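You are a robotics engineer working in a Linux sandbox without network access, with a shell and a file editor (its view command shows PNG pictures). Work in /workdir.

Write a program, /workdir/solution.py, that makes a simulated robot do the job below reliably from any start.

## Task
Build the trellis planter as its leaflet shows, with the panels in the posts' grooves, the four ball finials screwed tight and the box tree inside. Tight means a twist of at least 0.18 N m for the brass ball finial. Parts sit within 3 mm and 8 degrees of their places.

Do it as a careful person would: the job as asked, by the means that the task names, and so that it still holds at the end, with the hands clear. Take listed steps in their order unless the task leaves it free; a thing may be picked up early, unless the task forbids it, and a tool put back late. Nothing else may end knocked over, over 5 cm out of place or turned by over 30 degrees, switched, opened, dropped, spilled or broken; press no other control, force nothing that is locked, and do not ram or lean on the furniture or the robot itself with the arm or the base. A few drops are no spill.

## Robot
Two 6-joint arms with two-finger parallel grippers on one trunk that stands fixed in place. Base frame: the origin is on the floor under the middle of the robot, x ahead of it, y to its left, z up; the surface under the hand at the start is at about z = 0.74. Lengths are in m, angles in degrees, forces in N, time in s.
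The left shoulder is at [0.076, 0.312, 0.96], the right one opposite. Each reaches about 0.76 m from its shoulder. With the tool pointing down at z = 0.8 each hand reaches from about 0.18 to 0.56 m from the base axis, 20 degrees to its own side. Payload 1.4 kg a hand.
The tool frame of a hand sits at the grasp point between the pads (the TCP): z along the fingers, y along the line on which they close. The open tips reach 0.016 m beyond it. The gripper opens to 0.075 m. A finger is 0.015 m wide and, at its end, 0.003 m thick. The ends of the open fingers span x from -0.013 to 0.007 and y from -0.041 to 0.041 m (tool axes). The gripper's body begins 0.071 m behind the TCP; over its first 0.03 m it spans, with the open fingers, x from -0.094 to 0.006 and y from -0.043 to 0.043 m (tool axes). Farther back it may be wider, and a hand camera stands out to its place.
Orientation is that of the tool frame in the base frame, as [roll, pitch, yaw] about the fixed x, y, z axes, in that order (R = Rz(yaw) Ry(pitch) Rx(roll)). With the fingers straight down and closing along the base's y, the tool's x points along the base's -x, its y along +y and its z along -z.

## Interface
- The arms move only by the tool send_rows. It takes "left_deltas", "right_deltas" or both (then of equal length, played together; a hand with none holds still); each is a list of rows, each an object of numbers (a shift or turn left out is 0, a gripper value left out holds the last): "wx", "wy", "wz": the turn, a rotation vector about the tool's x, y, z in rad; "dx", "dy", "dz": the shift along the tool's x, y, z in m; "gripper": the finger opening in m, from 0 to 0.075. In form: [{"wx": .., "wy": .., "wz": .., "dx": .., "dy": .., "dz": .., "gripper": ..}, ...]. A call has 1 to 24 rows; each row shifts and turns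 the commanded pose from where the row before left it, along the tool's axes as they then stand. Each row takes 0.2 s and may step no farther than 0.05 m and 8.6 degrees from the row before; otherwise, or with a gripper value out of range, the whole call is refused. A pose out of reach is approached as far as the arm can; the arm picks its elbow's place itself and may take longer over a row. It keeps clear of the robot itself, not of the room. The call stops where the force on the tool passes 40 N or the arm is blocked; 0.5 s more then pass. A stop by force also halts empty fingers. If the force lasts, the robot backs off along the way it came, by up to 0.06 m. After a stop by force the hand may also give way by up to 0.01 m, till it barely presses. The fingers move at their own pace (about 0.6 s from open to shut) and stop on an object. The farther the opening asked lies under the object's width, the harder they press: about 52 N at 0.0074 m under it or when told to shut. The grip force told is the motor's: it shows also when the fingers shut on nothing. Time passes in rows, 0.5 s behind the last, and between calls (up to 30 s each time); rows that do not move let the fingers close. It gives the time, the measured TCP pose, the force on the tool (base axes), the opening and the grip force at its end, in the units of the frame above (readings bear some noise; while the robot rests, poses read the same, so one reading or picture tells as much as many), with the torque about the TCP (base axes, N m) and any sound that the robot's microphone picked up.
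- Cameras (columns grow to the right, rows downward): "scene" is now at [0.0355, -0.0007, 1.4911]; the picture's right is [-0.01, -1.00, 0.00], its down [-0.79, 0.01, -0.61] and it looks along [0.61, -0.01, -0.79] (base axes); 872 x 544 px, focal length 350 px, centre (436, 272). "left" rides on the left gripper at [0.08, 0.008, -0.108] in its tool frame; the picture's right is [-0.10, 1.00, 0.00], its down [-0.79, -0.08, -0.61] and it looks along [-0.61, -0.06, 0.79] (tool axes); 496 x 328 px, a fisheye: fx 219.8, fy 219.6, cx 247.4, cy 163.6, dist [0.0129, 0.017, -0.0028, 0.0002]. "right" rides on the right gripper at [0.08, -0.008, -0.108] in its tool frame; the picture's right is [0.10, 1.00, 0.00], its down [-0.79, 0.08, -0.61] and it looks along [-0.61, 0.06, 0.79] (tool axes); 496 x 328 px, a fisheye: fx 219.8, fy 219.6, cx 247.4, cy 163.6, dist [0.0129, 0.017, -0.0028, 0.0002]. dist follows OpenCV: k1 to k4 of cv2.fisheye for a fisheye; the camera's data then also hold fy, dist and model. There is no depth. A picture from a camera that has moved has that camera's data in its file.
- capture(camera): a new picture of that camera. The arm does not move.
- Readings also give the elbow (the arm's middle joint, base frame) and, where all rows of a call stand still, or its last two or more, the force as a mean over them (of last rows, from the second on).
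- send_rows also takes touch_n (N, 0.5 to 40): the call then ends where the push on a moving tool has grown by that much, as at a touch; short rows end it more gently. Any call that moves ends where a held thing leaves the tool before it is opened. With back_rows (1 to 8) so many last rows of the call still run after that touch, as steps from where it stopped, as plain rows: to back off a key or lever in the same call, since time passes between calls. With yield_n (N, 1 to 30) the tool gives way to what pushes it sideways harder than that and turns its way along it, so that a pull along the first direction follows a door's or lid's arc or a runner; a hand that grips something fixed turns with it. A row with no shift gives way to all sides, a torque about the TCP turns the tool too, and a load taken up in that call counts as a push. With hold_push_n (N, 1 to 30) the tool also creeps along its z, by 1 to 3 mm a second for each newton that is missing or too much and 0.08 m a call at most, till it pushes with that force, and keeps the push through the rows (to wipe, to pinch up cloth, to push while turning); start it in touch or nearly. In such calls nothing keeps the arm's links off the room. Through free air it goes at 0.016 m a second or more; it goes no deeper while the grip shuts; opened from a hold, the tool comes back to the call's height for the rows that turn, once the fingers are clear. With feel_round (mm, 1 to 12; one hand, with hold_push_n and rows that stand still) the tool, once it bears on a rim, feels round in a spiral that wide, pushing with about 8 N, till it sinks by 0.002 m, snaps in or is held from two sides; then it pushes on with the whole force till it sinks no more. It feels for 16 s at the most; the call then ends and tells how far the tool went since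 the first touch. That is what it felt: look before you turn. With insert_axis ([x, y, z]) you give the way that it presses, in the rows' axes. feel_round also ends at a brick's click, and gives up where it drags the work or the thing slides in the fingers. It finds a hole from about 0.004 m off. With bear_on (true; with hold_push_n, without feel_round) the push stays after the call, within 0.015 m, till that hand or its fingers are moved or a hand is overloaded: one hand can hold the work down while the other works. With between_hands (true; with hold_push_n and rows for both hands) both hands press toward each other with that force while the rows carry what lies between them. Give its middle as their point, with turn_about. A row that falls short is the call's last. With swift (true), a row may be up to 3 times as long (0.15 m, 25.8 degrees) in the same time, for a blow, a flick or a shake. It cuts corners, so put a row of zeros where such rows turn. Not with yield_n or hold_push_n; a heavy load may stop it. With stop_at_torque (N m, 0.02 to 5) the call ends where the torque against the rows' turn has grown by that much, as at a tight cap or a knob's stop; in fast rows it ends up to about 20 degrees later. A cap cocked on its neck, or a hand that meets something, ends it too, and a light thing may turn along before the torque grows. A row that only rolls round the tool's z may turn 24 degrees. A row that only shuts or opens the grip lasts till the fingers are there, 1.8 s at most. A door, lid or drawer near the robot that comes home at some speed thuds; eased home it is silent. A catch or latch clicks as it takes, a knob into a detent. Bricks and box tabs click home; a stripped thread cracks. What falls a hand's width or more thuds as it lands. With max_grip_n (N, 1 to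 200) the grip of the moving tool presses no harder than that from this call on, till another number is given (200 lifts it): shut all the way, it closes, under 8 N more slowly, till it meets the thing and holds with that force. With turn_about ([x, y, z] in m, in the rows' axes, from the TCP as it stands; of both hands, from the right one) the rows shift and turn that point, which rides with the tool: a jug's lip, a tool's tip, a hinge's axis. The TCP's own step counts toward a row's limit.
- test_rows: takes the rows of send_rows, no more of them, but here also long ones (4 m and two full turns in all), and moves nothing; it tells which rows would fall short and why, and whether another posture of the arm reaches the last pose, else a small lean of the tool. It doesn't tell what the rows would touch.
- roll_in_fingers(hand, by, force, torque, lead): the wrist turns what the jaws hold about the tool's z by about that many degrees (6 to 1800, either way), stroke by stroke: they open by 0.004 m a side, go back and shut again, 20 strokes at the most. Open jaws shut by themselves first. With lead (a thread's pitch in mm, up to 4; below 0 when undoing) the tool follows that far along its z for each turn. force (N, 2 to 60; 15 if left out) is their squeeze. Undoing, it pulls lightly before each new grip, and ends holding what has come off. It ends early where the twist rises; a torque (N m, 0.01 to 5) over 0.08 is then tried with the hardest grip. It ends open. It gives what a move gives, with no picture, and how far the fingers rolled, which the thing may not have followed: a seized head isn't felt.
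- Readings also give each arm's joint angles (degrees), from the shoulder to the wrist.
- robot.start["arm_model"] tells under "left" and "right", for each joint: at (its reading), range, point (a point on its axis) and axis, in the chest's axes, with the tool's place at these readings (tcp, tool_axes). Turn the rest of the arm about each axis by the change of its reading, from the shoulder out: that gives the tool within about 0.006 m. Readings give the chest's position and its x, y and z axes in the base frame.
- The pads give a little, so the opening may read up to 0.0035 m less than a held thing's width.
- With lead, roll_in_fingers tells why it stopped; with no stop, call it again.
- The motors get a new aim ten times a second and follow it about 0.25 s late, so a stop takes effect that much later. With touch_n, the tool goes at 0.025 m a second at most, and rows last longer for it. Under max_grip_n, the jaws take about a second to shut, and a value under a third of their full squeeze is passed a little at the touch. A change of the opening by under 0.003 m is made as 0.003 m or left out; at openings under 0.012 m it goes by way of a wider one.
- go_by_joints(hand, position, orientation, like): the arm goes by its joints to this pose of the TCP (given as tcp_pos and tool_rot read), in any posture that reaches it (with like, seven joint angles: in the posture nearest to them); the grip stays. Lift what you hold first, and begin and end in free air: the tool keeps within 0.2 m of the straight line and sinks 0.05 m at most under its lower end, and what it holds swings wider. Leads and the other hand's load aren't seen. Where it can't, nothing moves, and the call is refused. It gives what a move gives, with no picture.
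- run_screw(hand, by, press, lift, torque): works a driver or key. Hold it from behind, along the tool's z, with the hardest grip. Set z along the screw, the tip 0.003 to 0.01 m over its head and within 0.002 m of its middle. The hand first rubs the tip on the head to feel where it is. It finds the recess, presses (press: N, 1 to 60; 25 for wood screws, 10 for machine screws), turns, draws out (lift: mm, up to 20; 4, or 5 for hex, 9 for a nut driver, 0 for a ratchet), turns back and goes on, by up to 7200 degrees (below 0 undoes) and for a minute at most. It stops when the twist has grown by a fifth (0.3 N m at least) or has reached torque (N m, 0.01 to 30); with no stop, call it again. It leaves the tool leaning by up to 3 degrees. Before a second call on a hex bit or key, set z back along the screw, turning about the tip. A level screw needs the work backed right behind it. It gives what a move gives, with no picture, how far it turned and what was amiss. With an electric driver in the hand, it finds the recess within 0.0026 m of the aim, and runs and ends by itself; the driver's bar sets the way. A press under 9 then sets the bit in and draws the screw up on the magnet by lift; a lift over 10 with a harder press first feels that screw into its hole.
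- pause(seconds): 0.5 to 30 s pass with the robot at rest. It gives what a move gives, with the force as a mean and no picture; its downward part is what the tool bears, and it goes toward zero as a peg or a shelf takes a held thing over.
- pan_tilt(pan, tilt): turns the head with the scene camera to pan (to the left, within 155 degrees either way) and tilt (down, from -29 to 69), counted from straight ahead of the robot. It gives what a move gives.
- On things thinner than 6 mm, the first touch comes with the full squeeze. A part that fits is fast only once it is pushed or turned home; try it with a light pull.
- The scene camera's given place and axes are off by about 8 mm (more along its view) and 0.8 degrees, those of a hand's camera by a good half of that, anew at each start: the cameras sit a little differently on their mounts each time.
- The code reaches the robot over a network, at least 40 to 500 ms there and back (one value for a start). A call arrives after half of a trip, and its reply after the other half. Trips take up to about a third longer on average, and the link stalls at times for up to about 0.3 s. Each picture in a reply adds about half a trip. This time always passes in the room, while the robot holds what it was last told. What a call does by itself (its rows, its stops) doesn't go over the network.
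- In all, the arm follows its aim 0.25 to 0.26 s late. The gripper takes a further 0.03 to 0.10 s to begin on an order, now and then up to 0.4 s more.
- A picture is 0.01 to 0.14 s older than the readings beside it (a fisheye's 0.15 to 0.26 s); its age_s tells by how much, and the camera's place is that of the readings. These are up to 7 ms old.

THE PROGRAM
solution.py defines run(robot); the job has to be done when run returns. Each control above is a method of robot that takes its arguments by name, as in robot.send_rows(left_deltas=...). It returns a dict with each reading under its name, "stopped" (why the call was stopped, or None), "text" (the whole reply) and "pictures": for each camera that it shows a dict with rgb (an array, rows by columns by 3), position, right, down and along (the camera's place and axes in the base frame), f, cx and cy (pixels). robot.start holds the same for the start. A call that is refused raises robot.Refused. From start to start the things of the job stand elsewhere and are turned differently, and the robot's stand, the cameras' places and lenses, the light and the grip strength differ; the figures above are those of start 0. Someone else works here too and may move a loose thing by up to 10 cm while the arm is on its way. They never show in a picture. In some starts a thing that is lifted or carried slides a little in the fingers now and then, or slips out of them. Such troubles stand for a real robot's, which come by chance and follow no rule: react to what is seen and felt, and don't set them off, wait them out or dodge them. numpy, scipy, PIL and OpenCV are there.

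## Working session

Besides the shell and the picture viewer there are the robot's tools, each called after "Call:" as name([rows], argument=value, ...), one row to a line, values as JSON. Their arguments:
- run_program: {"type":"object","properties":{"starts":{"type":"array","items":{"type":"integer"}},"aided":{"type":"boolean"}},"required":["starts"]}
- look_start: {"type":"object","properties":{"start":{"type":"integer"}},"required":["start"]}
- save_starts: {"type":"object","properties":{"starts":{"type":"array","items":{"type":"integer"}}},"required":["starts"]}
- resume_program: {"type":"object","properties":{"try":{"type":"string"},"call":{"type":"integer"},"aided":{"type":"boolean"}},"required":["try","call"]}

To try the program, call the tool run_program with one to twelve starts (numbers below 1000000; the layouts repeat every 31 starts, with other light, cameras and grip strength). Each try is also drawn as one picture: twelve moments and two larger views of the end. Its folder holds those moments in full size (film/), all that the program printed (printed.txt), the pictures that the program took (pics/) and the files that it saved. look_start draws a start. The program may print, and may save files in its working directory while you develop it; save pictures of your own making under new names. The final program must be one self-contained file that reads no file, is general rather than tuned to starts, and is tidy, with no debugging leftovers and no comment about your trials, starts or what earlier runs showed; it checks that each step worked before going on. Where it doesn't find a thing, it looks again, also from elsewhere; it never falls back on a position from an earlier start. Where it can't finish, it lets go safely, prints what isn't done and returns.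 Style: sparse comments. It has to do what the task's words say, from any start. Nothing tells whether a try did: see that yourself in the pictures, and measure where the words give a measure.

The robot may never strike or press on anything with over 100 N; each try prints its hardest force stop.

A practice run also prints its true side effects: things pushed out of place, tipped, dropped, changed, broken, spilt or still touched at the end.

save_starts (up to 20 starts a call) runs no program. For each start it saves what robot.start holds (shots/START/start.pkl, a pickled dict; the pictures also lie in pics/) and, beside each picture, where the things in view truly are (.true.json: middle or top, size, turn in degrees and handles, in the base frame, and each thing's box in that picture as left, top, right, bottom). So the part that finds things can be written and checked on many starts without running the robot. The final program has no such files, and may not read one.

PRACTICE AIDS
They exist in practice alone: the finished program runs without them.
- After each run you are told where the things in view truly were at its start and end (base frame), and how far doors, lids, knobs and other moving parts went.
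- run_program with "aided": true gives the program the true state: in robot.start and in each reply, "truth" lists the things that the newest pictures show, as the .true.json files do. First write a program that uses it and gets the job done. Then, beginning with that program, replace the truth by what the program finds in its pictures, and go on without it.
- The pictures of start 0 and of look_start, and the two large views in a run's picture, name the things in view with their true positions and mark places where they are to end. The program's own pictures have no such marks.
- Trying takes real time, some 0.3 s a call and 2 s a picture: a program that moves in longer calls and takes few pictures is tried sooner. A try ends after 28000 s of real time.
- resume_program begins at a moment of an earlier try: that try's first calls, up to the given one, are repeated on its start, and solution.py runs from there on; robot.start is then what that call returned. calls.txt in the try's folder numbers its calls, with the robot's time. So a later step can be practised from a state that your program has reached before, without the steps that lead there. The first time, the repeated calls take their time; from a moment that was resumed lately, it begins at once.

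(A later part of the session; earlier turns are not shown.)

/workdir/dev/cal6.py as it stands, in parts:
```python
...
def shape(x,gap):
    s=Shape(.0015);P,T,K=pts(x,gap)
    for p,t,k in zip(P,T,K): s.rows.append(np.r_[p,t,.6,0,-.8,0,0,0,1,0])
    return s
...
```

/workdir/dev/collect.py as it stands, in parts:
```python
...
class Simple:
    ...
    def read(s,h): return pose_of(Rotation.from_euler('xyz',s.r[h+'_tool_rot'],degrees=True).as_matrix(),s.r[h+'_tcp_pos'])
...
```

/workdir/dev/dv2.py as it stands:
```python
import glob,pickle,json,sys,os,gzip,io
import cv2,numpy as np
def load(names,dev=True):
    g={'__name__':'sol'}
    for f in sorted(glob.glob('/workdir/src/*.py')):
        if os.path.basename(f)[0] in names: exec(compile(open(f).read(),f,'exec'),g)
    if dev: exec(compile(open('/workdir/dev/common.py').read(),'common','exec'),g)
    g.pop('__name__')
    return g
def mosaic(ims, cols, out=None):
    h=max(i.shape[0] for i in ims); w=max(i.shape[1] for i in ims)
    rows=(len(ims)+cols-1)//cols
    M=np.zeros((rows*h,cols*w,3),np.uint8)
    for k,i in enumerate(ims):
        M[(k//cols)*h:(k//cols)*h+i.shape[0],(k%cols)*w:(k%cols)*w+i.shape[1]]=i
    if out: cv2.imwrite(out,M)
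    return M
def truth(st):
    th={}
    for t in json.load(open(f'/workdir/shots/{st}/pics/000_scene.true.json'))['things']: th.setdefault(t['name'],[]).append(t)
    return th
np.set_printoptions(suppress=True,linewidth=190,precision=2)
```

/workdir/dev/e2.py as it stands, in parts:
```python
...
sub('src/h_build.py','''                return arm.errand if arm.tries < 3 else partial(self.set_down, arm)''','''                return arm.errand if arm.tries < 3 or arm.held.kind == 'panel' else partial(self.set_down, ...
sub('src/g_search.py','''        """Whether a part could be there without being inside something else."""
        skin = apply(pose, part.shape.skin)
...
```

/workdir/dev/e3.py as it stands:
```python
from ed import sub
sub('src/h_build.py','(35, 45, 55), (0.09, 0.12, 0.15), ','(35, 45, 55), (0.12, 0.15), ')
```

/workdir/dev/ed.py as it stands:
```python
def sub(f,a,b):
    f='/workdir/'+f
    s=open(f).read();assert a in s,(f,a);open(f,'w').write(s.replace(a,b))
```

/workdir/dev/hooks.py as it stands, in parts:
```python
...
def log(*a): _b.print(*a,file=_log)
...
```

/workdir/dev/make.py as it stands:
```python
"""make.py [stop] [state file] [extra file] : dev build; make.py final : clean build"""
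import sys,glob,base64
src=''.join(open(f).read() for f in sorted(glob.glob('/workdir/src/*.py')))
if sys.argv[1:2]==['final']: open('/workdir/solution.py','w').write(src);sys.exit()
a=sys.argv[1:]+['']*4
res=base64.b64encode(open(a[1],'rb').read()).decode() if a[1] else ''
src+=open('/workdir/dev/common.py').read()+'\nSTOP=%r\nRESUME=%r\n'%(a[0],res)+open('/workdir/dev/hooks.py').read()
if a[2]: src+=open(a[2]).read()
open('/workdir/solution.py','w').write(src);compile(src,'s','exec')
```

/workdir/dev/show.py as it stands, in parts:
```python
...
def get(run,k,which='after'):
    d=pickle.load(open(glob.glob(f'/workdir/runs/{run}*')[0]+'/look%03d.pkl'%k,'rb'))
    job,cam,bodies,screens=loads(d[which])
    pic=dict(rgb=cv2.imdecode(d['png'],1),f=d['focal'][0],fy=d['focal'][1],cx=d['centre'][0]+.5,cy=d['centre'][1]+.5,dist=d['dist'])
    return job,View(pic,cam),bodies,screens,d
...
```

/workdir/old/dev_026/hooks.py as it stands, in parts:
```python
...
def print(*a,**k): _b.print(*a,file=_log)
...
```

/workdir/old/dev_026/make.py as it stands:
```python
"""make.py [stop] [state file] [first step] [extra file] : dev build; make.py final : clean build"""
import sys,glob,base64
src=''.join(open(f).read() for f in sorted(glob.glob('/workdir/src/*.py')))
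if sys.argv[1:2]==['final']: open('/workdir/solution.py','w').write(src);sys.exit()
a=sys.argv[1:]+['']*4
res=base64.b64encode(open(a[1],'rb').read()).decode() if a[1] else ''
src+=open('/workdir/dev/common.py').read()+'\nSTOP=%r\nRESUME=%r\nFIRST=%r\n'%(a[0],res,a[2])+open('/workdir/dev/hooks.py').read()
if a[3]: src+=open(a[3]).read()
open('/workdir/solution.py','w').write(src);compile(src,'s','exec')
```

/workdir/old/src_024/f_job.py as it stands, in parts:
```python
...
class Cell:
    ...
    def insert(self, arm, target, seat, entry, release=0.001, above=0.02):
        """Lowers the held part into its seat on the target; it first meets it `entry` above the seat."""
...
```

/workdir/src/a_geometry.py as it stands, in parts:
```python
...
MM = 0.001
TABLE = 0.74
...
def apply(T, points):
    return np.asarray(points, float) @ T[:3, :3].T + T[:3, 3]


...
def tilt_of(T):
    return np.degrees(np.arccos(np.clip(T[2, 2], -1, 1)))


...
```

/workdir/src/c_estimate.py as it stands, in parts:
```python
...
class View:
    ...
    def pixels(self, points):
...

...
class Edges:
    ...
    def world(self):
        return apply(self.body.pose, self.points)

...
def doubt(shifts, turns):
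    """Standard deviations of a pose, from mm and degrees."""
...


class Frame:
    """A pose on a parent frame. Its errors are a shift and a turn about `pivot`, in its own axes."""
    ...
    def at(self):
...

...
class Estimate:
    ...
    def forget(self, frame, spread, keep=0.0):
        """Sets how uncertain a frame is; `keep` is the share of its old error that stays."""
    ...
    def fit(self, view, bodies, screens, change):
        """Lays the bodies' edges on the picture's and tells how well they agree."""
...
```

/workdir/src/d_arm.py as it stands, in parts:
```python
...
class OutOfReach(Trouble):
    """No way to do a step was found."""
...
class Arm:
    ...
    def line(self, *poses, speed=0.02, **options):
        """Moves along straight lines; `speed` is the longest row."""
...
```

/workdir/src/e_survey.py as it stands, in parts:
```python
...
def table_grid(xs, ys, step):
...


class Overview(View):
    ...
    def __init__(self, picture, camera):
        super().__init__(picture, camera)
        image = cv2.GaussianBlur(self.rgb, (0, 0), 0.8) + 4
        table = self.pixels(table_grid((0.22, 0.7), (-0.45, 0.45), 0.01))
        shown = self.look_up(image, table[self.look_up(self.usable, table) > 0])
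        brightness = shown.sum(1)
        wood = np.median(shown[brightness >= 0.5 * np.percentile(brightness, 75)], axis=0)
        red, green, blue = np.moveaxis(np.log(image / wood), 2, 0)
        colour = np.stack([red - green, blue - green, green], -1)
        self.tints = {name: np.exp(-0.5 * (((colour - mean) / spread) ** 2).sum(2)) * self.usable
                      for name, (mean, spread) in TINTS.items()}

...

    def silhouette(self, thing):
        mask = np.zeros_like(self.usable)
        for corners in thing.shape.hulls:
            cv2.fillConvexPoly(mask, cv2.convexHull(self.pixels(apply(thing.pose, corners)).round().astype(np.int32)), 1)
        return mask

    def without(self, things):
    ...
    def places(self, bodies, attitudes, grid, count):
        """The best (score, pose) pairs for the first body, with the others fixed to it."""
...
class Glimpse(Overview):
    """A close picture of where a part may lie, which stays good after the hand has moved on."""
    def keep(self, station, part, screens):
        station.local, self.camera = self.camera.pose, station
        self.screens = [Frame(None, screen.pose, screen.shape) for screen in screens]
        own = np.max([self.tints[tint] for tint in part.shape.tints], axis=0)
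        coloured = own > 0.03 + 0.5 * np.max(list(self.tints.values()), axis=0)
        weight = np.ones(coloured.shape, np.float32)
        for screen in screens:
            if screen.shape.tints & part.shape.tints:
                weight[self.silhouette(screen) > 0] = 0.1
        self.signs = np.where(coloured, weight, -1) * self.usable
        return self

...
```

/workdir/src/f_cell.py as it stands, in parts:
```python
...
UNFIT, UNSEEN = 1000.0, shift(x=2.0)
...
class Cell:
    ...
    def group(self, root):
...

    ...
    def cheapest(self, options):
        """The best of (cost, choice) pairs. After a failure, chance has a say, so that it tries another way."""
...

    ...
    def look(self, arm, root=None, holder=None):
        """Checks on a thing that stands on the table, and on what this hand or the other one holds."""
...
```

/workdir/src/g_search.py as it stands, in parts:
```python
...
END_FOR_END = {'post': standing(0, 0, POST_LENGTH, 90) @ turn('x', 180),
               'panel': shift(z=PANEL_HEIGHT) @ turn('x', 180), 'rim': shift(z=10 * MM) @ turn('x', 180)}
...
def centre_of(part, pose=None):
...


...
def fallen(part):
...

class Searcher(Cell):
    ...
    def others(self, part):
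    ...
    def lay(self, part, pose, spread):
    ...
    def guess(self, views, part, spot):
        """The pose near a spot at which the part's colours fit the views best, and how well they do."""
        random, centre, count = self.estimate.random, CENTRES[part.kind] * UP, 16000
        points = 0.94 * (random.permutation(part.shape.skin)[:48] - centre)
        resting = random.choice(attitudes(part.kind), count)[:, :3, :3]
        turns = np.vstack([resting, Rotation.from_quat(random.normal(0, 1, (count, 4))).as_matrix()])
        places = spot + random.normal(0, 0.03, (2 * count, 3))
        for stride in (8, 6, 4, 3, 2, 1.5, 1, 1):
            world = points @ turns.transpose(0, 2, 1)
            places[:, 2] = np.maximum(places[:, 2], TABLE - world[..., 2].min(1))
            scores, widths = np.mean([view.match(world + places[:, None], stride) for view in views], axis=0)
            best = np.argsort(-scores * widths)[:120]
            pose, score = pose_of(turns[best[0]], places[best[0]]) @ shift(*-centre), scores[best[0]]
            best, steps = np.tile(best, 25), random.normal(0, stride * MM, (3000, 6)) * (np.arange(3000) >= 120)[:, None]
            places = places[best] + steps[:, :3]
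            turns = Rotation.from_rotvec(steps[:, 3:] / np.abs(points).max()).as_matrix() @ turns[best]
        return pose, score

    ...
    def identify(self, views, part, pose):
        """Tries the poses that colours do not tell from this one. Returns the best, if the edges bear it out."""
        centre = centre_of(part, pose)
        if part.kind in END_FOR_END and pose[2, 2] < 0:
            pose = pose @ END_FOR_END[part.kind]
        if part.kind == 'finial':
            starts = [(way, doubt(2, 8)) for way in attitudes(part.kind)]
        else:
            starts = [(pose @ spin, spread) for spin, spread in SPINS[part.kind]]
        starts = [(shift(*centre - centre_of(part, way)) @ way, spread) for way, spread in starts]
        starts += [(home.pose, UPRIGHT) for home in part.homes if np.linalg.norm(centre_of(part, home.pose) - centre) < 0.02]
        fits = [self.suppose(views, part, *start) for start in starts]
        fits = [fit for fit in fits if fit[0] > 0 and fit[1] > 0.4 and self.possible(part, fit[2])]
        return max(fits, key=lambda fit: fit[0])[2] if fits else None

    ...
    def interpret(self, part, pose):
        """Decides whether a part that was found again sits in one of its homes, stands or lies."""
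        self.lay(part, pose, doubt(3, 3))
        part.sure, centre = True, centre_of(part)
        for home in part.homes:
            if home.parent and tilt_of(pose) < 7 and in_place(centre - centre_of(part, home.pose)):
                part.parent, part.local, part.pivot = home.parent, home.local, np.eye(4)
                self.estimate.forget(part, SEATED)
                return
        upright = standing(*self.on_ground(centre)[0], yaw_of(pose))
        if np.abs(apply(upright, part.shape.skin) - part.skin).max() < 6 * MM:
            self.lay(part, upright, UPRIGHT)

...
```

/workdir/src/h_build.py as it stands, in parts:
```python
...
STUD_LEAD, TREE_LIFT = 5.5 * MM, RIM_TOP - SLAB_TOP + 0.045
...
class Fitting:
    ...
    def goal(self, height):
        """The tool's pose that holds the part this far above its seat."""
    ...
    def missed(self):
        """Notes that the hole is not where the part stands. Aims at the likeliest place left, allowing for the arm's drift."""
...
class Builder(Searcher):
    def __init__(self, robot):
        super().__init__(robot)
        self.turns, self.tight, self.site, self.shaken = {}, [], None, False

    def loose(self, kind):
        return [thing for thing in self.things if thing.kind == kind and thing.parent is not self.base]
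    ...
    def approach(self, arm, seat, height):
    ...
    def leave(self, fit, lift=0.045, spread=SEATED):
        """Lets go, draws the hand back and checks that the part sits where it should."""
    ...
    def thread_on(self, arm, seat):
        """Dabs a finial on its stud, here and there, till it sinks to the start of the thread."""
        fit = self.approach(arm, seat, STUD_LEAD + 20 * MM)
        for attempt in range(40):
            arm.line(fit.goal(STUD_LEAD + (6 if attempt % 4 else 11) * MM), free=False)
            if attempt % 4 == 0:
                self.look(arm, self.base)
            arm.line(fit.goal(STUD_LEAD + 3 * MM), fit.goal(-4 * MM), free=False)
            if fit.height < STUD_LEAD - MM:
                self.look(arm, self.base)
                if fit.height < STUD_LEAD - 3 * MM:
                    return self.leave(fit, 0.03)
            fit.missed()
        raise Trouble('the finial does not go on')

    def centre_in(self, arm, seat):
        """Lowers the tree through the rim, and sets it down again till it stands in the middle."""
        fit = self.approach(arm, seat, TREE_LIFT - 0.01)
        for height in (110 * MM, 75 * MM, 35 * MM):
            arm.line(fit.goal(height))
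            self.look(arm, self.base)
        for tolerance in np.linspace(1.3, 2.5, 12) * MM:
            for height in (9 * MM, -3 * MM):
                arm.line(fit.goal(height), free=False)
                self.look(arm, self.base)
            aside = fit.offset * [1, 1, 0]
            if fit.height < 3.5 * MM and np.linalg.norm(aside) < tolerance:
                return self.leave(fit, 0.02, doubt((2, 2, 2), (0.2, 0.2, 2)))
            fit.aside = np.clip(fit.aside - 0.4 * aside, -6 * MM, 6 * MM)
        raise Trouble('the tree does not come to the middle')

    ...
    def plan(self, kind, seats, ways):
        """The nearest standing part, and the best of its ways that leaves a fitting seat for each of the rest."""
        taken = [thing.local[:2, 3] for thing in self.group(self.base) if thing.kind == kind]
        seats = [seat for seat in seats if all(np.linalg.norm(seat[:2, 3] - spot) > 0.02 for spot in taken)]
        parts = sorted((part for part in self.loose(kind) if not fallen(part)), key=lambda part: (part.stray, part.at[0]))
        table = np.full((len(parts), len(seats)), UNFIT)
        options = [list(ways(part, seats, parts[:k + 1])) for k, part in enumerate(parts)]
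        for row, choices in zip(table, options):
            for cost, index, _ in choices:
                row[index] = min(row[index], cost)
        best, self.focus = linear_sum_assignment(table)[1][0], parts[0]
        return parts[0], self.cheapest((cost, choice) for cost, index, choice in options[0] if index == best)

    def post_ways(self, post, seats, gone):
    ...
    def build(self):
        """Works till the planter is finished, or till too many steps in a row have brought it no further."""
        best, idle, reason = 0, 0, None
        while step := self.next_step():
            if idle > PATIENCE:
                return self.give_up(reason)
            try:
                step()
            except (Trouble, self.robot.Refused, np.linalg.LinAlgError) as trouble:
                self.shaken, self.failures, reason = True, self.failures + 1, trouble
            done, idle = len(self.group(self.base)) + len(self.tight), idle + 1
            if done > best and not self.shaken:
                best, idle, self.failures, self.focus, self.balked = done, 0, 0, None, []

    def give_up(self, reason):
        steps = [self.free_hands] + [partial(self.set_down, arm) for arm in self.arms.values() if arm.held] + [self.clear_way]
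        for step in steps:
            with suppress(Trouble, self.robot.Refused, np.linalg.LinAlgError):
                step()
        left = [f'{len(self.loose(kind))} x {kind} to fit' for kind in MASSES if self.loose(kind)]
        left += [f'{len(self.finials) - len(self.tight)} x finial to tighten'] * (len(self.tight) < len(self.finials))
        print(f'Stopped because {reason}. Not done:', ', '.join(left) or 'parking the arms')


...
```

```bash
cd /workdir && cp -r src old/src_033 && cat dev/ed.py && python - <<'EOF'
import sys;sys.path.insert(0,'dev')
from ed import sub
sub('src/h_build.py','''        fit = self.approach(arm, seat, STUD_LEAD + 20 * MM)
        for attempt in range(40):
            arm.line(fit.goal(STUD_LEAD + (6 if attempt % 4 else 11) * MM), free=False)
            if attempt % 4 == 0:
                self.look(arm, self.base)
            arm.line(fit.goal(STUD_LEAD + 3 * MM), fit.goal(-4 * MM), free=False)
            if fit.height < STUD_LEAD - MM:
                self.look(arm, self.base)
                if fit.height < STUD_LEAD - 3 * MM:
                    return self.leave(fit, 0.03)
            fit.missed()
''','''        fit, tip = self.approach(arm, seat, STUD_LEAD + 20 * MM), STUD_LEAD
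        for attempt in range(40):
            arm.line(fit.goal(tip + (6 if attempt % 4 else 11) * MM), free=False)
            if attempt % 4 == 0:
                self.look(arm, self.base)
            arm.line(fit.goal(tip + 3 * MM), fit.goal(tip - 9.5 * MM), free=False)
            if fit.height < tip - MM:
                self.look(arm, self.base)
                if fit.height < tip - 3 * MM:
                    return self.leave(fit, 0.03)
            tip += 0.3 * (np.clip(fit.height, STUD_LEAD, STUD_LEAD + 4 * MM) - tip)
            fit.missed()
''')
sub('src/h_build.py','"""Dabs a finial on its stud, here and there, till it sinks to the start of the thread."""','"""Dabs a finial on its stud, here and there, till it sinks well below where it has felt the tip."""')
sub('src/h_build.py','for height in (9 * MM, -3 * MM):','for height in (10 * MM, -MM):')
sub('src/h_build.py','if fit.height < 3.5 * MM and np','if fit.height < 4.5 * MM and np')
sub('src/h_build.py','''self.turns, self.tight, self.site, self.shaken = {}, [], None, False
''','''self.turns, self.tight, self.site, self.shaken = {}, [], None, False
        self.setbacks = (Trouble, robot.Refused, ValueError, IndexError)
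''')
sub('src/h_build.py','except (Trouble, self.robot.Refused, np.linalg.LinAlgError) as trouble:','except self.setbacks as trouble:')
sub('src/h_build.py','with suppress(Trouble, self.robot.Refused, np.linalg.LinAlgError):','with suppress(*self.setbacks):')
sub('src/e_survey.py','''        brightness = shown.sum(1)
''','''        if len(shown) < 20:
            raise OutOfReach('the table is not in view')
        brightness = shown.sum(1)
''')
sub('src/e_survey.py','''        weight = np.ones(coloured.shape, np.float32)
''','''        weight = np.full(coloured.shape, 0.1, np.float32)
        weight[self.region(table_grid((0.14, 0.82), (-0.66, 0.66), 0.02)) > 0] = 1
''')
sub('src/e_survey.py','''    def silhouette(self, thing):
        mask = np.zeros_like(self.usable)
        for corners in thing.shape.hulls:
            cv2.fillConvexPoly(mask, cv2.convexHull(self.pixels(apply(thing.pose, corners)).round().astype(np.int32)), 1)
        return mask
''','''    def region(self, *clouds):
        mask = np.zeros_like(self.usable)
        for points in clouds:
            cv2.fillConvexPoly(mask, cv2.convexHull(self.pixels(points).round().astype(np.int32)), 1)
        return mask

    def silhouette(self, thing):
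        return self.region(*(apply(thing.pose, corners) for corners in thing.shape.hulls))
''')
sub('src/g_search.py','''        places = spot + random.normal(0, 0.03, (2 * count, 3))
''','''        places = spot + random.normal(0, 0.03, (2 * count, 3))
        around = np.vstack([thing.skin for thing in self.others(part)])
        top = around[np.linalg.norm((around - spot)[:, :2], axis=1) < 0.09, 2].max(initial=TABLE)
''')
sub('src/g_search.py','''            places[:, 2] = np.maximum(places[:, 2], TABLE - world[..., 2].min(1))
''','''            depths = -world[..., 2].min(1)
            places[:, 2] = np.clip(places[:, 2], TABLE + depths, top + depths + 10 * MM)
''')
sub('src/g_search.py','''        if part.kind in END_FOR_END and pose[2, 2] < 0:
            pose = pose @ END_FOR_END[part.kind]
        if part.kind == 'finial':''','''        if part.kind == 'finial':''')
sub('src/g_search.py','''centre) < 0.02]
        fits''','''centre) < 0.06]
        fits''')
sub('src/g_search.py','''        self.lay(part, pose, doubt(3, 3))
        part.sure, centre''','''        if part.kind in END_FOR_END and pose[2, 2] < 0:
            pose = pose @ END_FOR_END[part.kind]
        self.lay(part, pose, doubt(3, 3))
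        part.sure, centre''')
EOF
grep -n "def dumps" -B3 -A22 dev/common.py
cat > dev/t29.py <<'EOF'
"""t29.py run:k1,k2,k3 ...: offline inspect on recorded peers"""
from show import *
import time,re,warnings
warnings.simplefilter('ignore')
ims=[]
for spec in sys.argv[1:]:
    run,ks=spec.split(':');log=open(glob.glob(f'/workdir/runs/{run}*')[0]+'/log.txt').read();R=[]
    for k in map(int,ks.split(',')):
        spot=np.array(re.search(r'^peer %d \w+ \[(.*?)\]'%k,log,flags=re.M).group(1).split(),float)
        job,v,(part,),screens,d=get(run,k)
        pic=dict(rgb=v.rgb,f=v.focal[0],fy=v.focal[1],cx=v.centre[0]+.5,cy=v.centre[1]+.5,dist=v.dist)
        R.append((job,Glimpse(pic,v.camera).keep(Frame(None,np.eye(4)),part,[s for s in screens if s is not part]),part,spot,d,k))
    job,_,part,_,d,k=R[-1];spot=R[0][3];views=[];sc=[]
    ds=lambda p:'%s tilt %.0f'%((centre_of(part,p)*1000).round(),tilt_of(p))
    for r in R:
        job.estimate.forget(r[1].camera,doubt(1.5,.3));views.append(r[1])
        pose,s=job.guess(views,part,spot);spot=centre_of(part,pose);sc.append('%.2f %s'%(s,ds(pose)))
    fits=[];sup=job.suppose
    job.suppose=lambda *a:(fits.append(sup(*a)),fits[-1])[1]
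    best=job.identify(views,part,pose)
    T=[t for t in d['truth'] if part.kind in t['name']];T=T and min(T,key=lambda t:np.linalg.norm(t['centre']-spot))
    print(spec,part.kind,sc,'\n    =>','NONE' if best is None else ds(best),['%.0f/%.2f'%f[:2] for f in sorted(fits,key=lambda f:-f[0])[:3]],'TRUE',T and (T['centre'],T['tilt']))
EOF
cd dev && time python t29.py 033_start83:250,251 033_start83:252,255,256 033_start83:257,258 033_start83:259,262 033_start90:214,215 033_start90:216,217 033_start90:220,221,222 033_start80:286,288,290 033_start80:294,297,299 033_start80:307,309,312 033_start80:317,319,321
```

```text
def sub(f,a,b):
    f='/workdir/'+f
    s=open(f).read();assert a in s,(f,a);open(f,'w').write(s.replace(a,b))
12-    robot=None
13-    def persistent_load(self,p):
14-        return globals()[p[1]] if p[0]=='c' else SHAPES[p[1]] if p[0]=='s' else self.robot
15:def dumps(o):
16-    b=io.BytesIO();_P(b,4).dump(o);return gzip.compress(b.getvalue(),1)
17-def loads(b,robot=None):
18-    u=_U(io.BytesIO(gzip.decompress(b)));u.robot=robot;return u.load()
19-def overlay(view,bodies,screens,s=2):
20-    im=cv2.resize((255*(np.clip(view.rgb,0,255)/255)**.75).astype(np.uint8)[...,::-1],None,fx=s,fy=s,interpolation=cv2.INTER_CUBIC)
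21-    for b in bodies:
22-        e=Edges(view,b,screens).measure(1.4)
23-        if not len(e.uv): continue
24-        for p,k in zip(e.uv,(np.abs(e.misses())<1)&(e.strength>.3)):
25-            cv2.circle(im,tuple(np.int32((p+.5)*s*16-8).tolist()),10 if s<3 else 16,(255,255,0) if k else (255,0,255),-1,cv2.LINE_AA,4)
26-    return im
27-def brief(T):
28-    r=Rotation.from_matrix(T[:3,:3]).as_euler('xyz',degrees=True)
29-    return '[%.1f %.1f %.1f | %.1f %.1f %.1f]'%(*(T[:3,3]*1000),*r)
033_start83:250,251 tree ['0.81 [ 607. -240.  820.] tilt 121', '0.77 [ 634. -240.  799.] tilt 109'] 
    => [ 633. -234.  800.] tilt 0 ['212/0.68', '31/0.36'] TRUE ([0.613, -0.255, 0.838], 0)
033_start83:252,255,256 tree ['0.89 [ 675. -263.  774.] tilt 78', '0.43 [ 624. -232.  802.] tilt 3', '0.46 [ 631. -233.  804.] tilt 27'] 
    => [ 632. -233.  800.] tilt 0 ['307/0.75', '297/0.72'] TRUE ([0.613, -0.255, 0.838], 0)
033_start83:257,258 tree ['0.88 [ 636. -236.  780.] tilt 104', '0.50 [ 633. -225.  795.] tilt 30'] 
    => [ 633. -233.  800.] tilt 0 ['195/0.76', '86/0.43'] TRUE ([0.613, -0.255, 0.838], 0)
033_start83:259,262 tree ['0.61 [ 640. -234.  805.] tilt 20', '0.51 [ 633. -233.  798.] tilt 11'] 
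    => [ 627. -232.  799.] tilt 1 ['230/0.74', '229/0.74'] TRUE ([0.613, -0.255, 0.838], 0)
033_start90:214,215 tree ['0.81 [ 716. -222.  786.] tilt 99', '0.46 [ 702. -226.  799.] tilt 11'] 
    => [ 702. -223.  800.] tilt 0 ['219/0.83', '215/0.82'] TRUE ([0.702, -0.228, 0.838], 0)
033_start90:216,217 tree ['0.84 [ 729. -237.  774.] tilt 82', '0.62 [ 712. -223.  796.] tilt 27'] 
    => [ 702. -223.  800.] tilt 0 ['221/0.82', '219/0.81'] TRUE ([0.702, -0.228, 0.838], 0)
033_start90:220,221,222 tree ['0.68 [ 629. -246.  843.] tilt 125', '0.60 [ 713. -227.  781.] tilt 49', '0.45 [ 702. -226.  795.] tilt 5'] 
    => [ 702. -224.  800.] tilt 0 ['283/0.80', '278/0.80'] TRUE ([0.702, -0.228, 0.838], 0)
033_start80:286,288,290 panel ['0.99 [376. 427. 803.] tilt 131', '0.47 [378. 422. 829.] tilt 89', '0.50 [376. 423. 825.] tilt 15'] 
    => [376. 430. 793.] tilt 0 ['236/0.87', '67/0.54', '64/0.52'] TRUE ([0.377, 0.43, 0.792], 0)
033_start80:294,297,299 panel ['0.78 [412. 442. 819.] tilt 122', '0.36 [417. 429. 809.] tilt 127', '0.47 [410. 426. 791.] tilt 97'] 
    => [375. 430. 793.] tilt 0 ['192/0.94', '69/0.51', '69/0.54'] TRUE ([0.434, 0.419, 0.792], 0)
033_start80:307,309,312 panel ['0.94 [376. 436. 833.] tilt 10', '0.94 [383. 440. 796.] tilt 21', '0.45 [372. 433. 838.] tilt 71'] 
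    => NONE ['67/0.63', '61/0.60'] TRUE ([0.377, 0.43, 0.792], 0)
033_start80:317,319,321 panel ['0.87 [407. 434. 788.] tilt 27', '0.70 [421. 447. 798.] tilt 25', '0.76 [439. 421. 801.] tilt 13'] 
    => [435. 419. 796.] tilt 4 ['333/0.89', '287/0.83'] TRUE ([0.434, 0.419, 0.792], 0)
real	0m33.144s
user	0m40.583s
sys	0m2.202s
```

```bash
cd /workdir/dev && python - <<'EOF' > /tmp/specs.txt
import glob,re
for f in sorted(glob.glob('/workdir/runs/033_*/log.txt')):
    P=[];n=0
    for l in open(f):
        if l.startswith('== fetch_panel'): break
        if l.startswith('peer'): P.append(l.split()[1])
        if l.startswith('FOUND'):
            t=int(re.search(r'tilt (\d+) mine',l).group(1))
            if t>5 or (l.split()[1] in('rim','finial') and f[-9] in '147'): print(f.split('/')[-2]+':'+','.join(P[-3:]))
EOF
wc -l /tmp/specs.txt; time python t29.py $(cat /tmp/specs.txt) | sed -e "s/\['[^=]*$//" | paste - - | cut -c1-170
```

```text
29 /tmp/specs.txt
033_start81:49,52,55 post 	    => [372. 180. 796.] tilt 21 
033_start81:76,79,82 post 	    => NONE 
033_start81:103,106,109 post 	    => [369. 183. 799.] tilt 159 
033_start81:184,187,189 rim 	    => [ 429. -189.  763.] tilt 0 
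033_start81:209,212,214 finial 	    => [ 295. -273.  762.] tilt 2 
033_start82:181,184,186 post 	    => [556. 277. 760.] tilt 90 
033_start82:198,201,204 post 	    => [502. 120. 753.] tilt 91 
033_start84:170,172,174 rim 	    => [ 389. -242.  767.] tilt 1 
033_start84:195,197,198 finial 	    => [ 521. -366.  759.] tilt 0 
033_start85:69,72,75 post 	    => [453. 284. 760.] tilt 90 
033_start85:86,89,92 post 	    => [453. 284. 759.] tilt 90 
033_start85:95,98,100 post 	    => [454. 287. 757.] tilt 90 
033_start85:154,157,159 post 	    => [499.  56. 752.] tilt 90 
033_start85:893,894,895 tree 	    => [ 463. -443.  776.] tilt 81 
033_start87:57,60,63 post 	    => [284. 218. 757.] tilt 96 
033_start87:75,78,81 post 	    => [284. 219. 756.] tilt 85 
033_start87:102,105,108 post 	    => [500.  81. 752.] tilt 90 
033_start87:118,121,124 post 	    => [489.  -6. 753.] tilt 90 
033_start87:136,138,141 post 	    => [488.  -6. 753.] tilt 90 
033_start87:253,255,258 rim 	    => [ 461. -177.  763.] tilt 0 
033_start87:281,284,285 finial 	    => [ 342. -206.  760.] tilt 1 
033_start87:315,317,320 tree 	    => [ 486. -156.  779.] tilt 79 
033_start87:328,331,333 tree 	    => [ 485. -155.  779.] tilt 79 
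033_start89:57,60,63 post 	    => [433. 200. 756.] tilt 95 
033_start89:266,267,270 tree 	    => [ 582. -243.  776.] tilt 82 
033_start91:75,78,81 post 	    => [446. 193. 758.] tilt 83 
033_start91:94,97,100 post 	    => [446. 192. 758.] tilt 84 
033_start91:253,256,258 rim 	    => [ 451. -181.  762.] tilt 0 
033_start91:285,288,290 finial 	    => [ 335. -299.  761.] tilt 0 
real	3m57.875s
user	6m18.753s
sys	0m6.877s
```

```bash
cd /workdir && sed -n '/== seek\/4 call 311/,/== fetch_rim/p' runs/033_start91/log.txt | grep -E "^(==|cost|way|FOUND|STAND|TROUBLE|seated)" | cut -c1-170 | head -60; sed -n '/== seek\/4 call 216/,/== seek\/4 call 246/p' runs/033_start87/log.txt | cut -c1-170 | grep -v "fit \[" | head -50
```

```text
== seek/4 call 311 t 703 real 926
cost 2 of 24
cost 8 of 12
cost 8 of 14
cost 1 of 26
cost 11 of 13
cost 21 of 14
FOUND post None [613.0 209.1 748.0 | 0.0 0.0 111.3] tilt 0 mine [0.613 0.209 0.791] TRUE [0.601, 0.229, 0.791] yaw 113.0 tilt 0
== fetch_post/4 call 336 t 777 real 1011
cost -1 of 0
STAND_UP post
cost 0 of 36
way left post [300.8 239.2 740.0 | 0.0 0.0 79.8] tool [300.7 239.0 789.7 | 180.0 -28.0 79.8]
== set_down/4 call 348 t 812 real 1044
cost 0 of 60
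== seek/4 call 359 t 840 real 1083
cost 4 of 46
cost 4 of 43
cost 4 of 41
FOUND post None [303.0 438.8 740.0 | 0.0 0.0 -79.7] tilt 0 mine [0.303 0.439 0.783] TRUE [0.286, 0.444, 0.783] yaw -78.0 tilt 0
== fetch_post/4 call 374 t 876 real 1125
cost -1 of 0
STAND_UP post
cost 0 of 40
way left post [303.0 438.8 740.0 | 0.0 0.0 -79.7] tool [303.0 439.0 789.7 | 180.0 -28.0 -79.7]
== set_down/4 call 385 t 909 real 1159
cost 0 of 57
== seek/4 call 397 t 938 real 1192
cost 1 of 57
cost 1 of 60
cost 3 of 57
FOUND post None [378.9 203.8 740.0 | 0.0 0.0 39.7] tilt 0 mine [0.379 0.204 0.783] TRUE [0.371, 0.214, 0.783] yaw 42.0 tilt 0
== fetch_post/4 call 413 t 980 real 1243
cost 33 of 4
way left post [662.5 233.1 748.1 | 0.1 0.0 -157.8] tool [660.2 232.3 825.4 | -179.9 35.0 -157.8]
== slide_in/4 call 426 t 1012 real 1272
seated post [-0.1 -0.0 0.7 | 0.0 -0.1 -0.1] TRUE [-56.  56.  26.] yaw 0 tilt 0
== fetch_post/5 call 444 t 1050 real 1320
cost 3 of 24
way left post [378.9 203.8 740.0 | 0.0 0.0 39.7] tool [376.6 201.9 818.5 | -180.0 10.0 -140.3]
== slide_in/5 call 456 t 1072 real 1341
seated post [0.0 0.1 0.5 | -0.0 0.0 0.1] TRUE [-56. -56.  26.] yaw 0 tilt 0
== fetch_post/6 call 473 t 1109 real 1395
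cost 5 of 28
way left post [555.5 188.8 748.4 | 0.1 -0.1 20.6] tool [554.5 191.3 826.3 | 179.9 19.9 110.5]
== slide_in/6 call 485 t 1133 real 1419
seated post [0.2 -0.1 0.4 | 0.0 0.1 -0.9] TRUE [ 56. -55.  26.] yaw 0 tilt 0
== fetch_rim/7 call 501 t 1168 real 1465
== seek/4 call 216 t 525 real 693
cost 1 of 48
   look 100 call 223 base 0.83 moved [ 2.1 -1.2  1.1] [-0.1 -0.4  0. ] (0.3s)
   look 101 call 223 panel+post+rack 0.91 moved [-1.   0.2 -0.4] [-0.   0.1  0.3] (0.5s)
peer 102 left [0.5  0.08 0.74] [481.6 102.1 859.8 | -179.8 19.6 118.3]
   guess [0.498 0.079 0.759] tilt 96 score 0.88
cost 5 of 48
   look 103 call 227 base 0.80 moved [2.  1.1 0.8] [-0.2 -0.1 -0. ] (0.2s)
   look 104 call 227 panel+post+rack 0.92 moved [1.6 0.1 0.2] [-0.  -0.1 -0.2] (0.6s)
peer 105 left [0.498 0.079 0.759] [450.8 97.9 860.5 | 179.9 34.4 153.2]
   guess [0.499 0.081 0.754] tilt 91 score 0.64
cost 7 of 48
   look 106 call 233 base 0.88 moved [-1.3 -3.5 -1.4] [-0.4  0.2 -0.3] (0.2s)
   look 107 call 233 panel+post+rack 0.87 moved [ 0.4 -0.9  0. ] [ 0.  -0.  -0.3] (0.8s)
peer 108 right [0.499 0.081 0.754] [460.3 55.3 862.8 | 179.7 35.2 -139.1]
   guess [0.502 0.08  0.754] tilt 87 score 0.78
FOUND post None [507.6 122.8 751.8 | 76.0 89.2 -24.3] tilt 90 mine [0.5   0.08  0.752] TRUE [0.496, 0.074, 0.752] yaw -11.0 tilt 90
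== fetch_post/4 call 233 t 574 real 746
STAND_UP post
cost 10 of 18
way right post [507.6 122.8 751.8 | 76.0 89.2 -24.3] tool [498.8 74.3 754.4 | -178.9 42.0 -99.6]
   look 109 call 236 post 0.83 moved [-1.4 -1.2 -0.8] [-0.4 -0.2  0.3] (0.2s)
   look 110 call 238 post 0.28 moved [0. 0. 0.] [0. 0. 0.] (0.3s)
   look 111 call 238 post 0.30 moved [0. 0. 0.] [0. 0. 0.] (0.3s)
TROUBLE fetch_post/4 the post is not where it was call 238
Traceback (most recent call last):
  File "solution.py", line 1322, in reach_for
    self.look(arm, root)
    ~~~~~~~~~^^^^^^^^^^^
  File "solution.py", line 2205, in g
    r=f(self,*a,**k)
  File "solution.py", line 1201, in look
    self.track(view, root, self.group(root), ON_TABLE, 0.68)
    ~~~~~~~~~~^^^^^^^^^^^^^^^^^^^^^^^^^^^^^^^^^^^^^^^^^^^^^^
  File "solution.py", line 1192, in track
    raise Trouble(f'the {bodies[0].kind} is not where it was')
<run_path>.Trouble: the post is not where it was
gaps [0.0746, 0.042] q [array([-38.,   3., 101.,  75.,  90., -13.]), array([ 35.,  58.,  69.,  20.,  63., -37.])] truth [('ate base', [0.324, 0.021, 0.807], -97.0, 0), ('
== regroup/4 call 238 t 594 real 762
   look 112 call 246 base 0.92 moved [-1.5  2.3  0.1] [-0.   0.  -2.7] (0.3s)
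   look 113 call 246 panel+post+rack 0.94 moved [-6.1  0.5 -0.1] [0.  0.  0.3] (0.6s)
   look 114 call 246 rim 0.89 moved [5.2 0.6 0.1] [-0. -0. -3.] (0.2s)
   look 115 call 246 tree 0.89 moved [-5.8 -3.6 -0.1] [ 0. -0.  0.] (0.2s)
== seek/4 call 246 t 612 real 777
```

```bash
cd /workdir && python - <<'EOF'
import sys;sys.path.insert(0,'dev')
from ed import sub
sub('src/h_build.py','''        """The nearest standing part, and the best of its ways that leaves a fitting seat for each of the rest."""
''','''        """The nearest part that can be had, and the best of its ways that leaves a fitting seat for each of the rest."""
''')
sub('src/h_build.py','''        parts = sorted((part for part in self.loose(kind) if not fallen(part)), key=lambda part: (part.stray, part.at[0]))
        table = np.full((len(parts), len(seats)), UNFIT)
        options = [list(ways(part, seats, parts[:k + 1])) for k, part in enumerate(parts)]
        for row, choices in zip(table, options):
            for cost, index, _ in choices:
                row[index] = min(row[index], cost)
        best, self.focus = linear_sum_assignment(table)[1][0], parts[0]
        return parts[0], self.cheapest((cost, choice) for cost, index, choice in options[0] if index == best)
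''','''        queue = sorted((part for part in self.loose(kind) if not fallen(part)), key=lambda part: part.at[0])
        for first in queue:
            parts = sorted(queue, key=lambda part: part is not first)
            options = [list(ways(part, seats, parts[:k + 1])) for k, part in enumerate(parts)]
            table = np.full((len(parts), len(seats)), UNFIT)
            for row, choices in zip(table, options):
                for cost, index, _ in choices:
                    row[index] = min(row[index], cost)
            best = linear_sum_assignment(table)[1][0]
            with suppress(OutOfReach):
                return first, self.cheapest((cost, choice) for cost, index, choice in options[0] if index == best)
        self.focus = queue[0]
        raise OutOfReach(f'neither hand can get at a {kind}')
''')
EOF
sed -n 1,60p dev/dry.py; cat dev/t25.py
```

```text
"""Kinematic dry run of the plans on all layouts."""
from dv2 import *
import time,traceback,contextlib
G=load('abcdefgh');globals().update(G)
class Ref(Exception): pass
class Fake:
    Refused=Ref
    def __init__(s,st):
        s.start=pickle.load(open(f'/workdir/shots/{st}/start.pkl','rb'));s.T={k:read_pose(s.start,k) for k in SIGN};s.gap={k:.075 for k in SIGN};s.n=0
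    def reply(s):
        r=dict(stopped=None,text='');s.n+=1
        for k in SIGN:
            r[k+'_tcp_pos']=s.T[k][:3,3];r[k+'_tool_rot']=Rotation.from_matrix(s.T[k][:3,:3]).as_euler('xyz',degrees=True);r[k+'_finger_gap']=s.gap[k]
        return r
    def go_by_joints(s,hand,position,orientation):
        s.T[hand]=pose_of(Rotation.from_euler('xyz',orientation,degrees=True).as_matrix(),position);return s.reply()
    def roll_in_fingers(s,**k):
        r=s.reply();s.k=getattr(s,'k',0)+1;r['fingers rolled']=(3,1000,1000)[s.k%3];r['text']='rose to the torque';return r
    def send_rows(s,**k):
        for side in SIGN:
            for row in k.get(side+'_deltas',[]):
                s.T[side]=s.T[side]@step_pose(np.array([row.get(x,0) for x in ROW_KEYS]))
                if 'gripper' in row: s.gap[side]=row['gripper'] or s.width
        return s.reply()
def setup(st):
    R=Fake(st);job=Builder(R);th=truth(st)
    P=lambda t,z=TABLE,dy=0:standing(*t['centre'][:2],z,t['yaw']+dy)
    job.base.local=P(th['slate base'][0]);p=th['trellis panel'];job.rack.local=P(dict(centre=np.mean([t['centre'] for t in p],0),yaw=p[0]['yaw']),dy=90)@shift(y=-.13)
    job.rest.local=P(th['square top rim'][0]);job.rim.local=raised(job.rest.local,.017);job.tree.local=P(th['potted box tree'][0])
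    for f,t in zip(job.finials,th['brass ball finial']): f.local=P(t)
    for k in MASSES: MASSES[k]=1e-9
    for t in job.things: t.sure=True
    job.table_edge=.19
    job.picture=lambda arm:None;job.track=lambda *a:None;job.estimate.find=lambda *a:0;job.survey=job.clear_way;job.in_view=lambda *a:False
    job.leave=lambda fit,lift=.045,*a:(job.let_go(fit.arm,job.base,fit.seat),fit.arm.rise(lift))
    rf=job.reach_for
    def reach(arm,thing,*a,**k): R.width=WIDTHS.get(thing.kind,.008);job.target=thing;rf(arm,thing,*a,**k)
    job.reach_for=reach;job.target=None
    return R,job
def dry(st,verbose=False):
    R,job=setup(st);worst={};costs=[];name=''
    fo=Arm.follow
    def follow(self,path,**k):
        for q in list(path)[::2]:
            T=forward(self.side,q);m=self.margin(T)
            r=job.room(self,T,self.gap,[job.target,job.rest]+([job.base] if 'base' in name else []))*1000
            if self.held:
                pts=apply(T@inv(self.pose),self.held.skin)
                if k.get('free',True) and np.linalg.norm(path[-1]-path[0])>25:
                    r=min([r]+[1000*t.shape.distance(apply(inv(t.pose),pts)) for t in job.things if t is not self.held and t.kind not in('rack','rest')])
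            o=job.other(self);g=999
            if not at_side(o): g=KDTree(job.hand_points(o,o.pose)).query(job.hand_points(self,T)[::2])[0].min()*1000
            w=worst.setdefault(name,[99,99,999,999]);w[3]=min(w[3],g);w[0]=min(w[0],m);w[1]=min(w[1],r);w[2]=min(w[2],q[2])
        return fo(self,path,**k)
    Arm.follow=follow
    ch=job.cheapest
    def cheap(o): o=list(o);costs.append((name,min([x[0] for x in o],default=-1)));return ch(o)
    wa=job.watch
    def watch(fit):
        wa(fit);a=fit.watchers[1];place=job.base.pose@fit.seat;s=apply(place,POST_LENGTH*UP)-a.camera.at
from dry import *
import warnings;warnings.simplefilter('ignore')
R,job=setup(3);job.base.local=standing(.32,.025,TABLE,0);job.site=job.base.at;job.clear_way()
job.picture=lambda arm,kind=View:kind(R.start['pictures'][arm.side],arm.camera)
post=job.loose('post')[0];panel=job.loose('panel')[0]
for part in (post,panel,job.rim,job.finials[0],job.tree):
    t0=time.time();views=[]
    for _ in range(3):
        views.append(job.peer(part,job.on_ground(part.at)[0] if not views else centre_of(part),views));a=job.latest
        print(part.kind,a.side,brief(a.pose),'sight',unit(a.camera.at-centre_of(part)),'dist %.2f'%np.linalg.norm(a.camera.at-centre_of(part)),'px',views[-1].pixels(centre_of(part)).round(),'%.1fs'%(time.time()-t0))
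    print(job.guess(views,part,part.at)[1],job.identify(views,part,part.pose))
job.mistrust(post);job.interpret(post,standing(.422,-.037,TABLE,171));print(post.parent,brief(post.pose))
for i,p in enumerate(job.loose('post')[1:]): p.parent,p.local=job.base,corner(i,SLAB_TOP)
for _ in range(2):
    st=job.next_step();st();a=[a for a in job.arms.values() if a.held][0];print(a.errand.func.__name__,brief(a.pose));a.errand();print(brief(post.pose));post.sure=True
job.mistrust(job.tree);job.interpret(job.tree,standing(.5,-.25,TABLE,-34)@LYING['tree']@turn('z',37));t0=time.time()
job.pick_up([job.tree],job.fetch_tree);a=[a for a in job.arms.values() if a.held][0];print(a.errand.func.__name__,brief(a.pose),time.time()-t0);a.errand();print(brief(job.tree.pose))
```

```bash
cd /workdir/dev && (timeout 500 python dry.py 0 7 19 26 2>&1 | cut -c1-220 | tail -12) & (cd /workdir/dev && timeout 500 python t25.py 2>&1 | cut -c1-160 | tail -12); wait; cd /workdir && python dev/make.py
```

```text
-0.16724599618464708 None
tree right [475.4 -244.0 966.5 | 180.0 35.0 -173.3] sight [-0.83 -0.1   0.54] dist 0.38 px [239. 102.] 0.2s
tree right [562.0 -162.0 969.1 | -180.0 35.0 151.7] sight [-0.68  0.36  0.64] dist 0.33 px [241.  76.] 0.4s
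tree right [571.1 -307.0 969.0 | -180.0 35.0 -138.3] sight [-0.57 -0.51  0.64] dist 0.33 px [241.  76.] 0.5s
-1.0 None
None [422.0 -37.0 740.0 | 0.0 0.0 171.0]
slide_in [419.1 -36.6 842.2 | -180.0 15.0 171.0]
[264.0 81.0 766.0 | 0.0 0.0 -90.0]
slide_in [365.2 339.5 854.9 | -180.0 10.0 107.0]
[264.0 81.0 766.0 | 0.0 0.0 -90.0]
set_down [583.6 -311.9 819.3 | 179.1 21.8 -149.0] 0.39351844787597656
[329.7 -388.5 767.6 | -0.0 82.0 -120.0]
0 calls 379 base [0.32 0.04] pulls 1 | 3 3 4 7 4 6 2 6 20 17 44 13 0 0 5 6 11 45 36 39 30 0 |  
7 calls 380 base [0.32 0.03] pulls 1 | 3 3 3 5 2 26 2 7 5 7 10 14 1 0 5 11 12 35 43 31 39 2 |  
19 calls 375 base [0.32 0.02] pulls 1 | 3 3 3 5 2 24 2 6 4 11 7 7 0 0 5 11 5 35 42 32 40 0 |  
26 calls 378 base [0.33 0.07] pulls 1 | 3 3 5 3 2 22 3 14 2 6 2 7 2 0 5 12 6 47 37 38 29 0 |  
```

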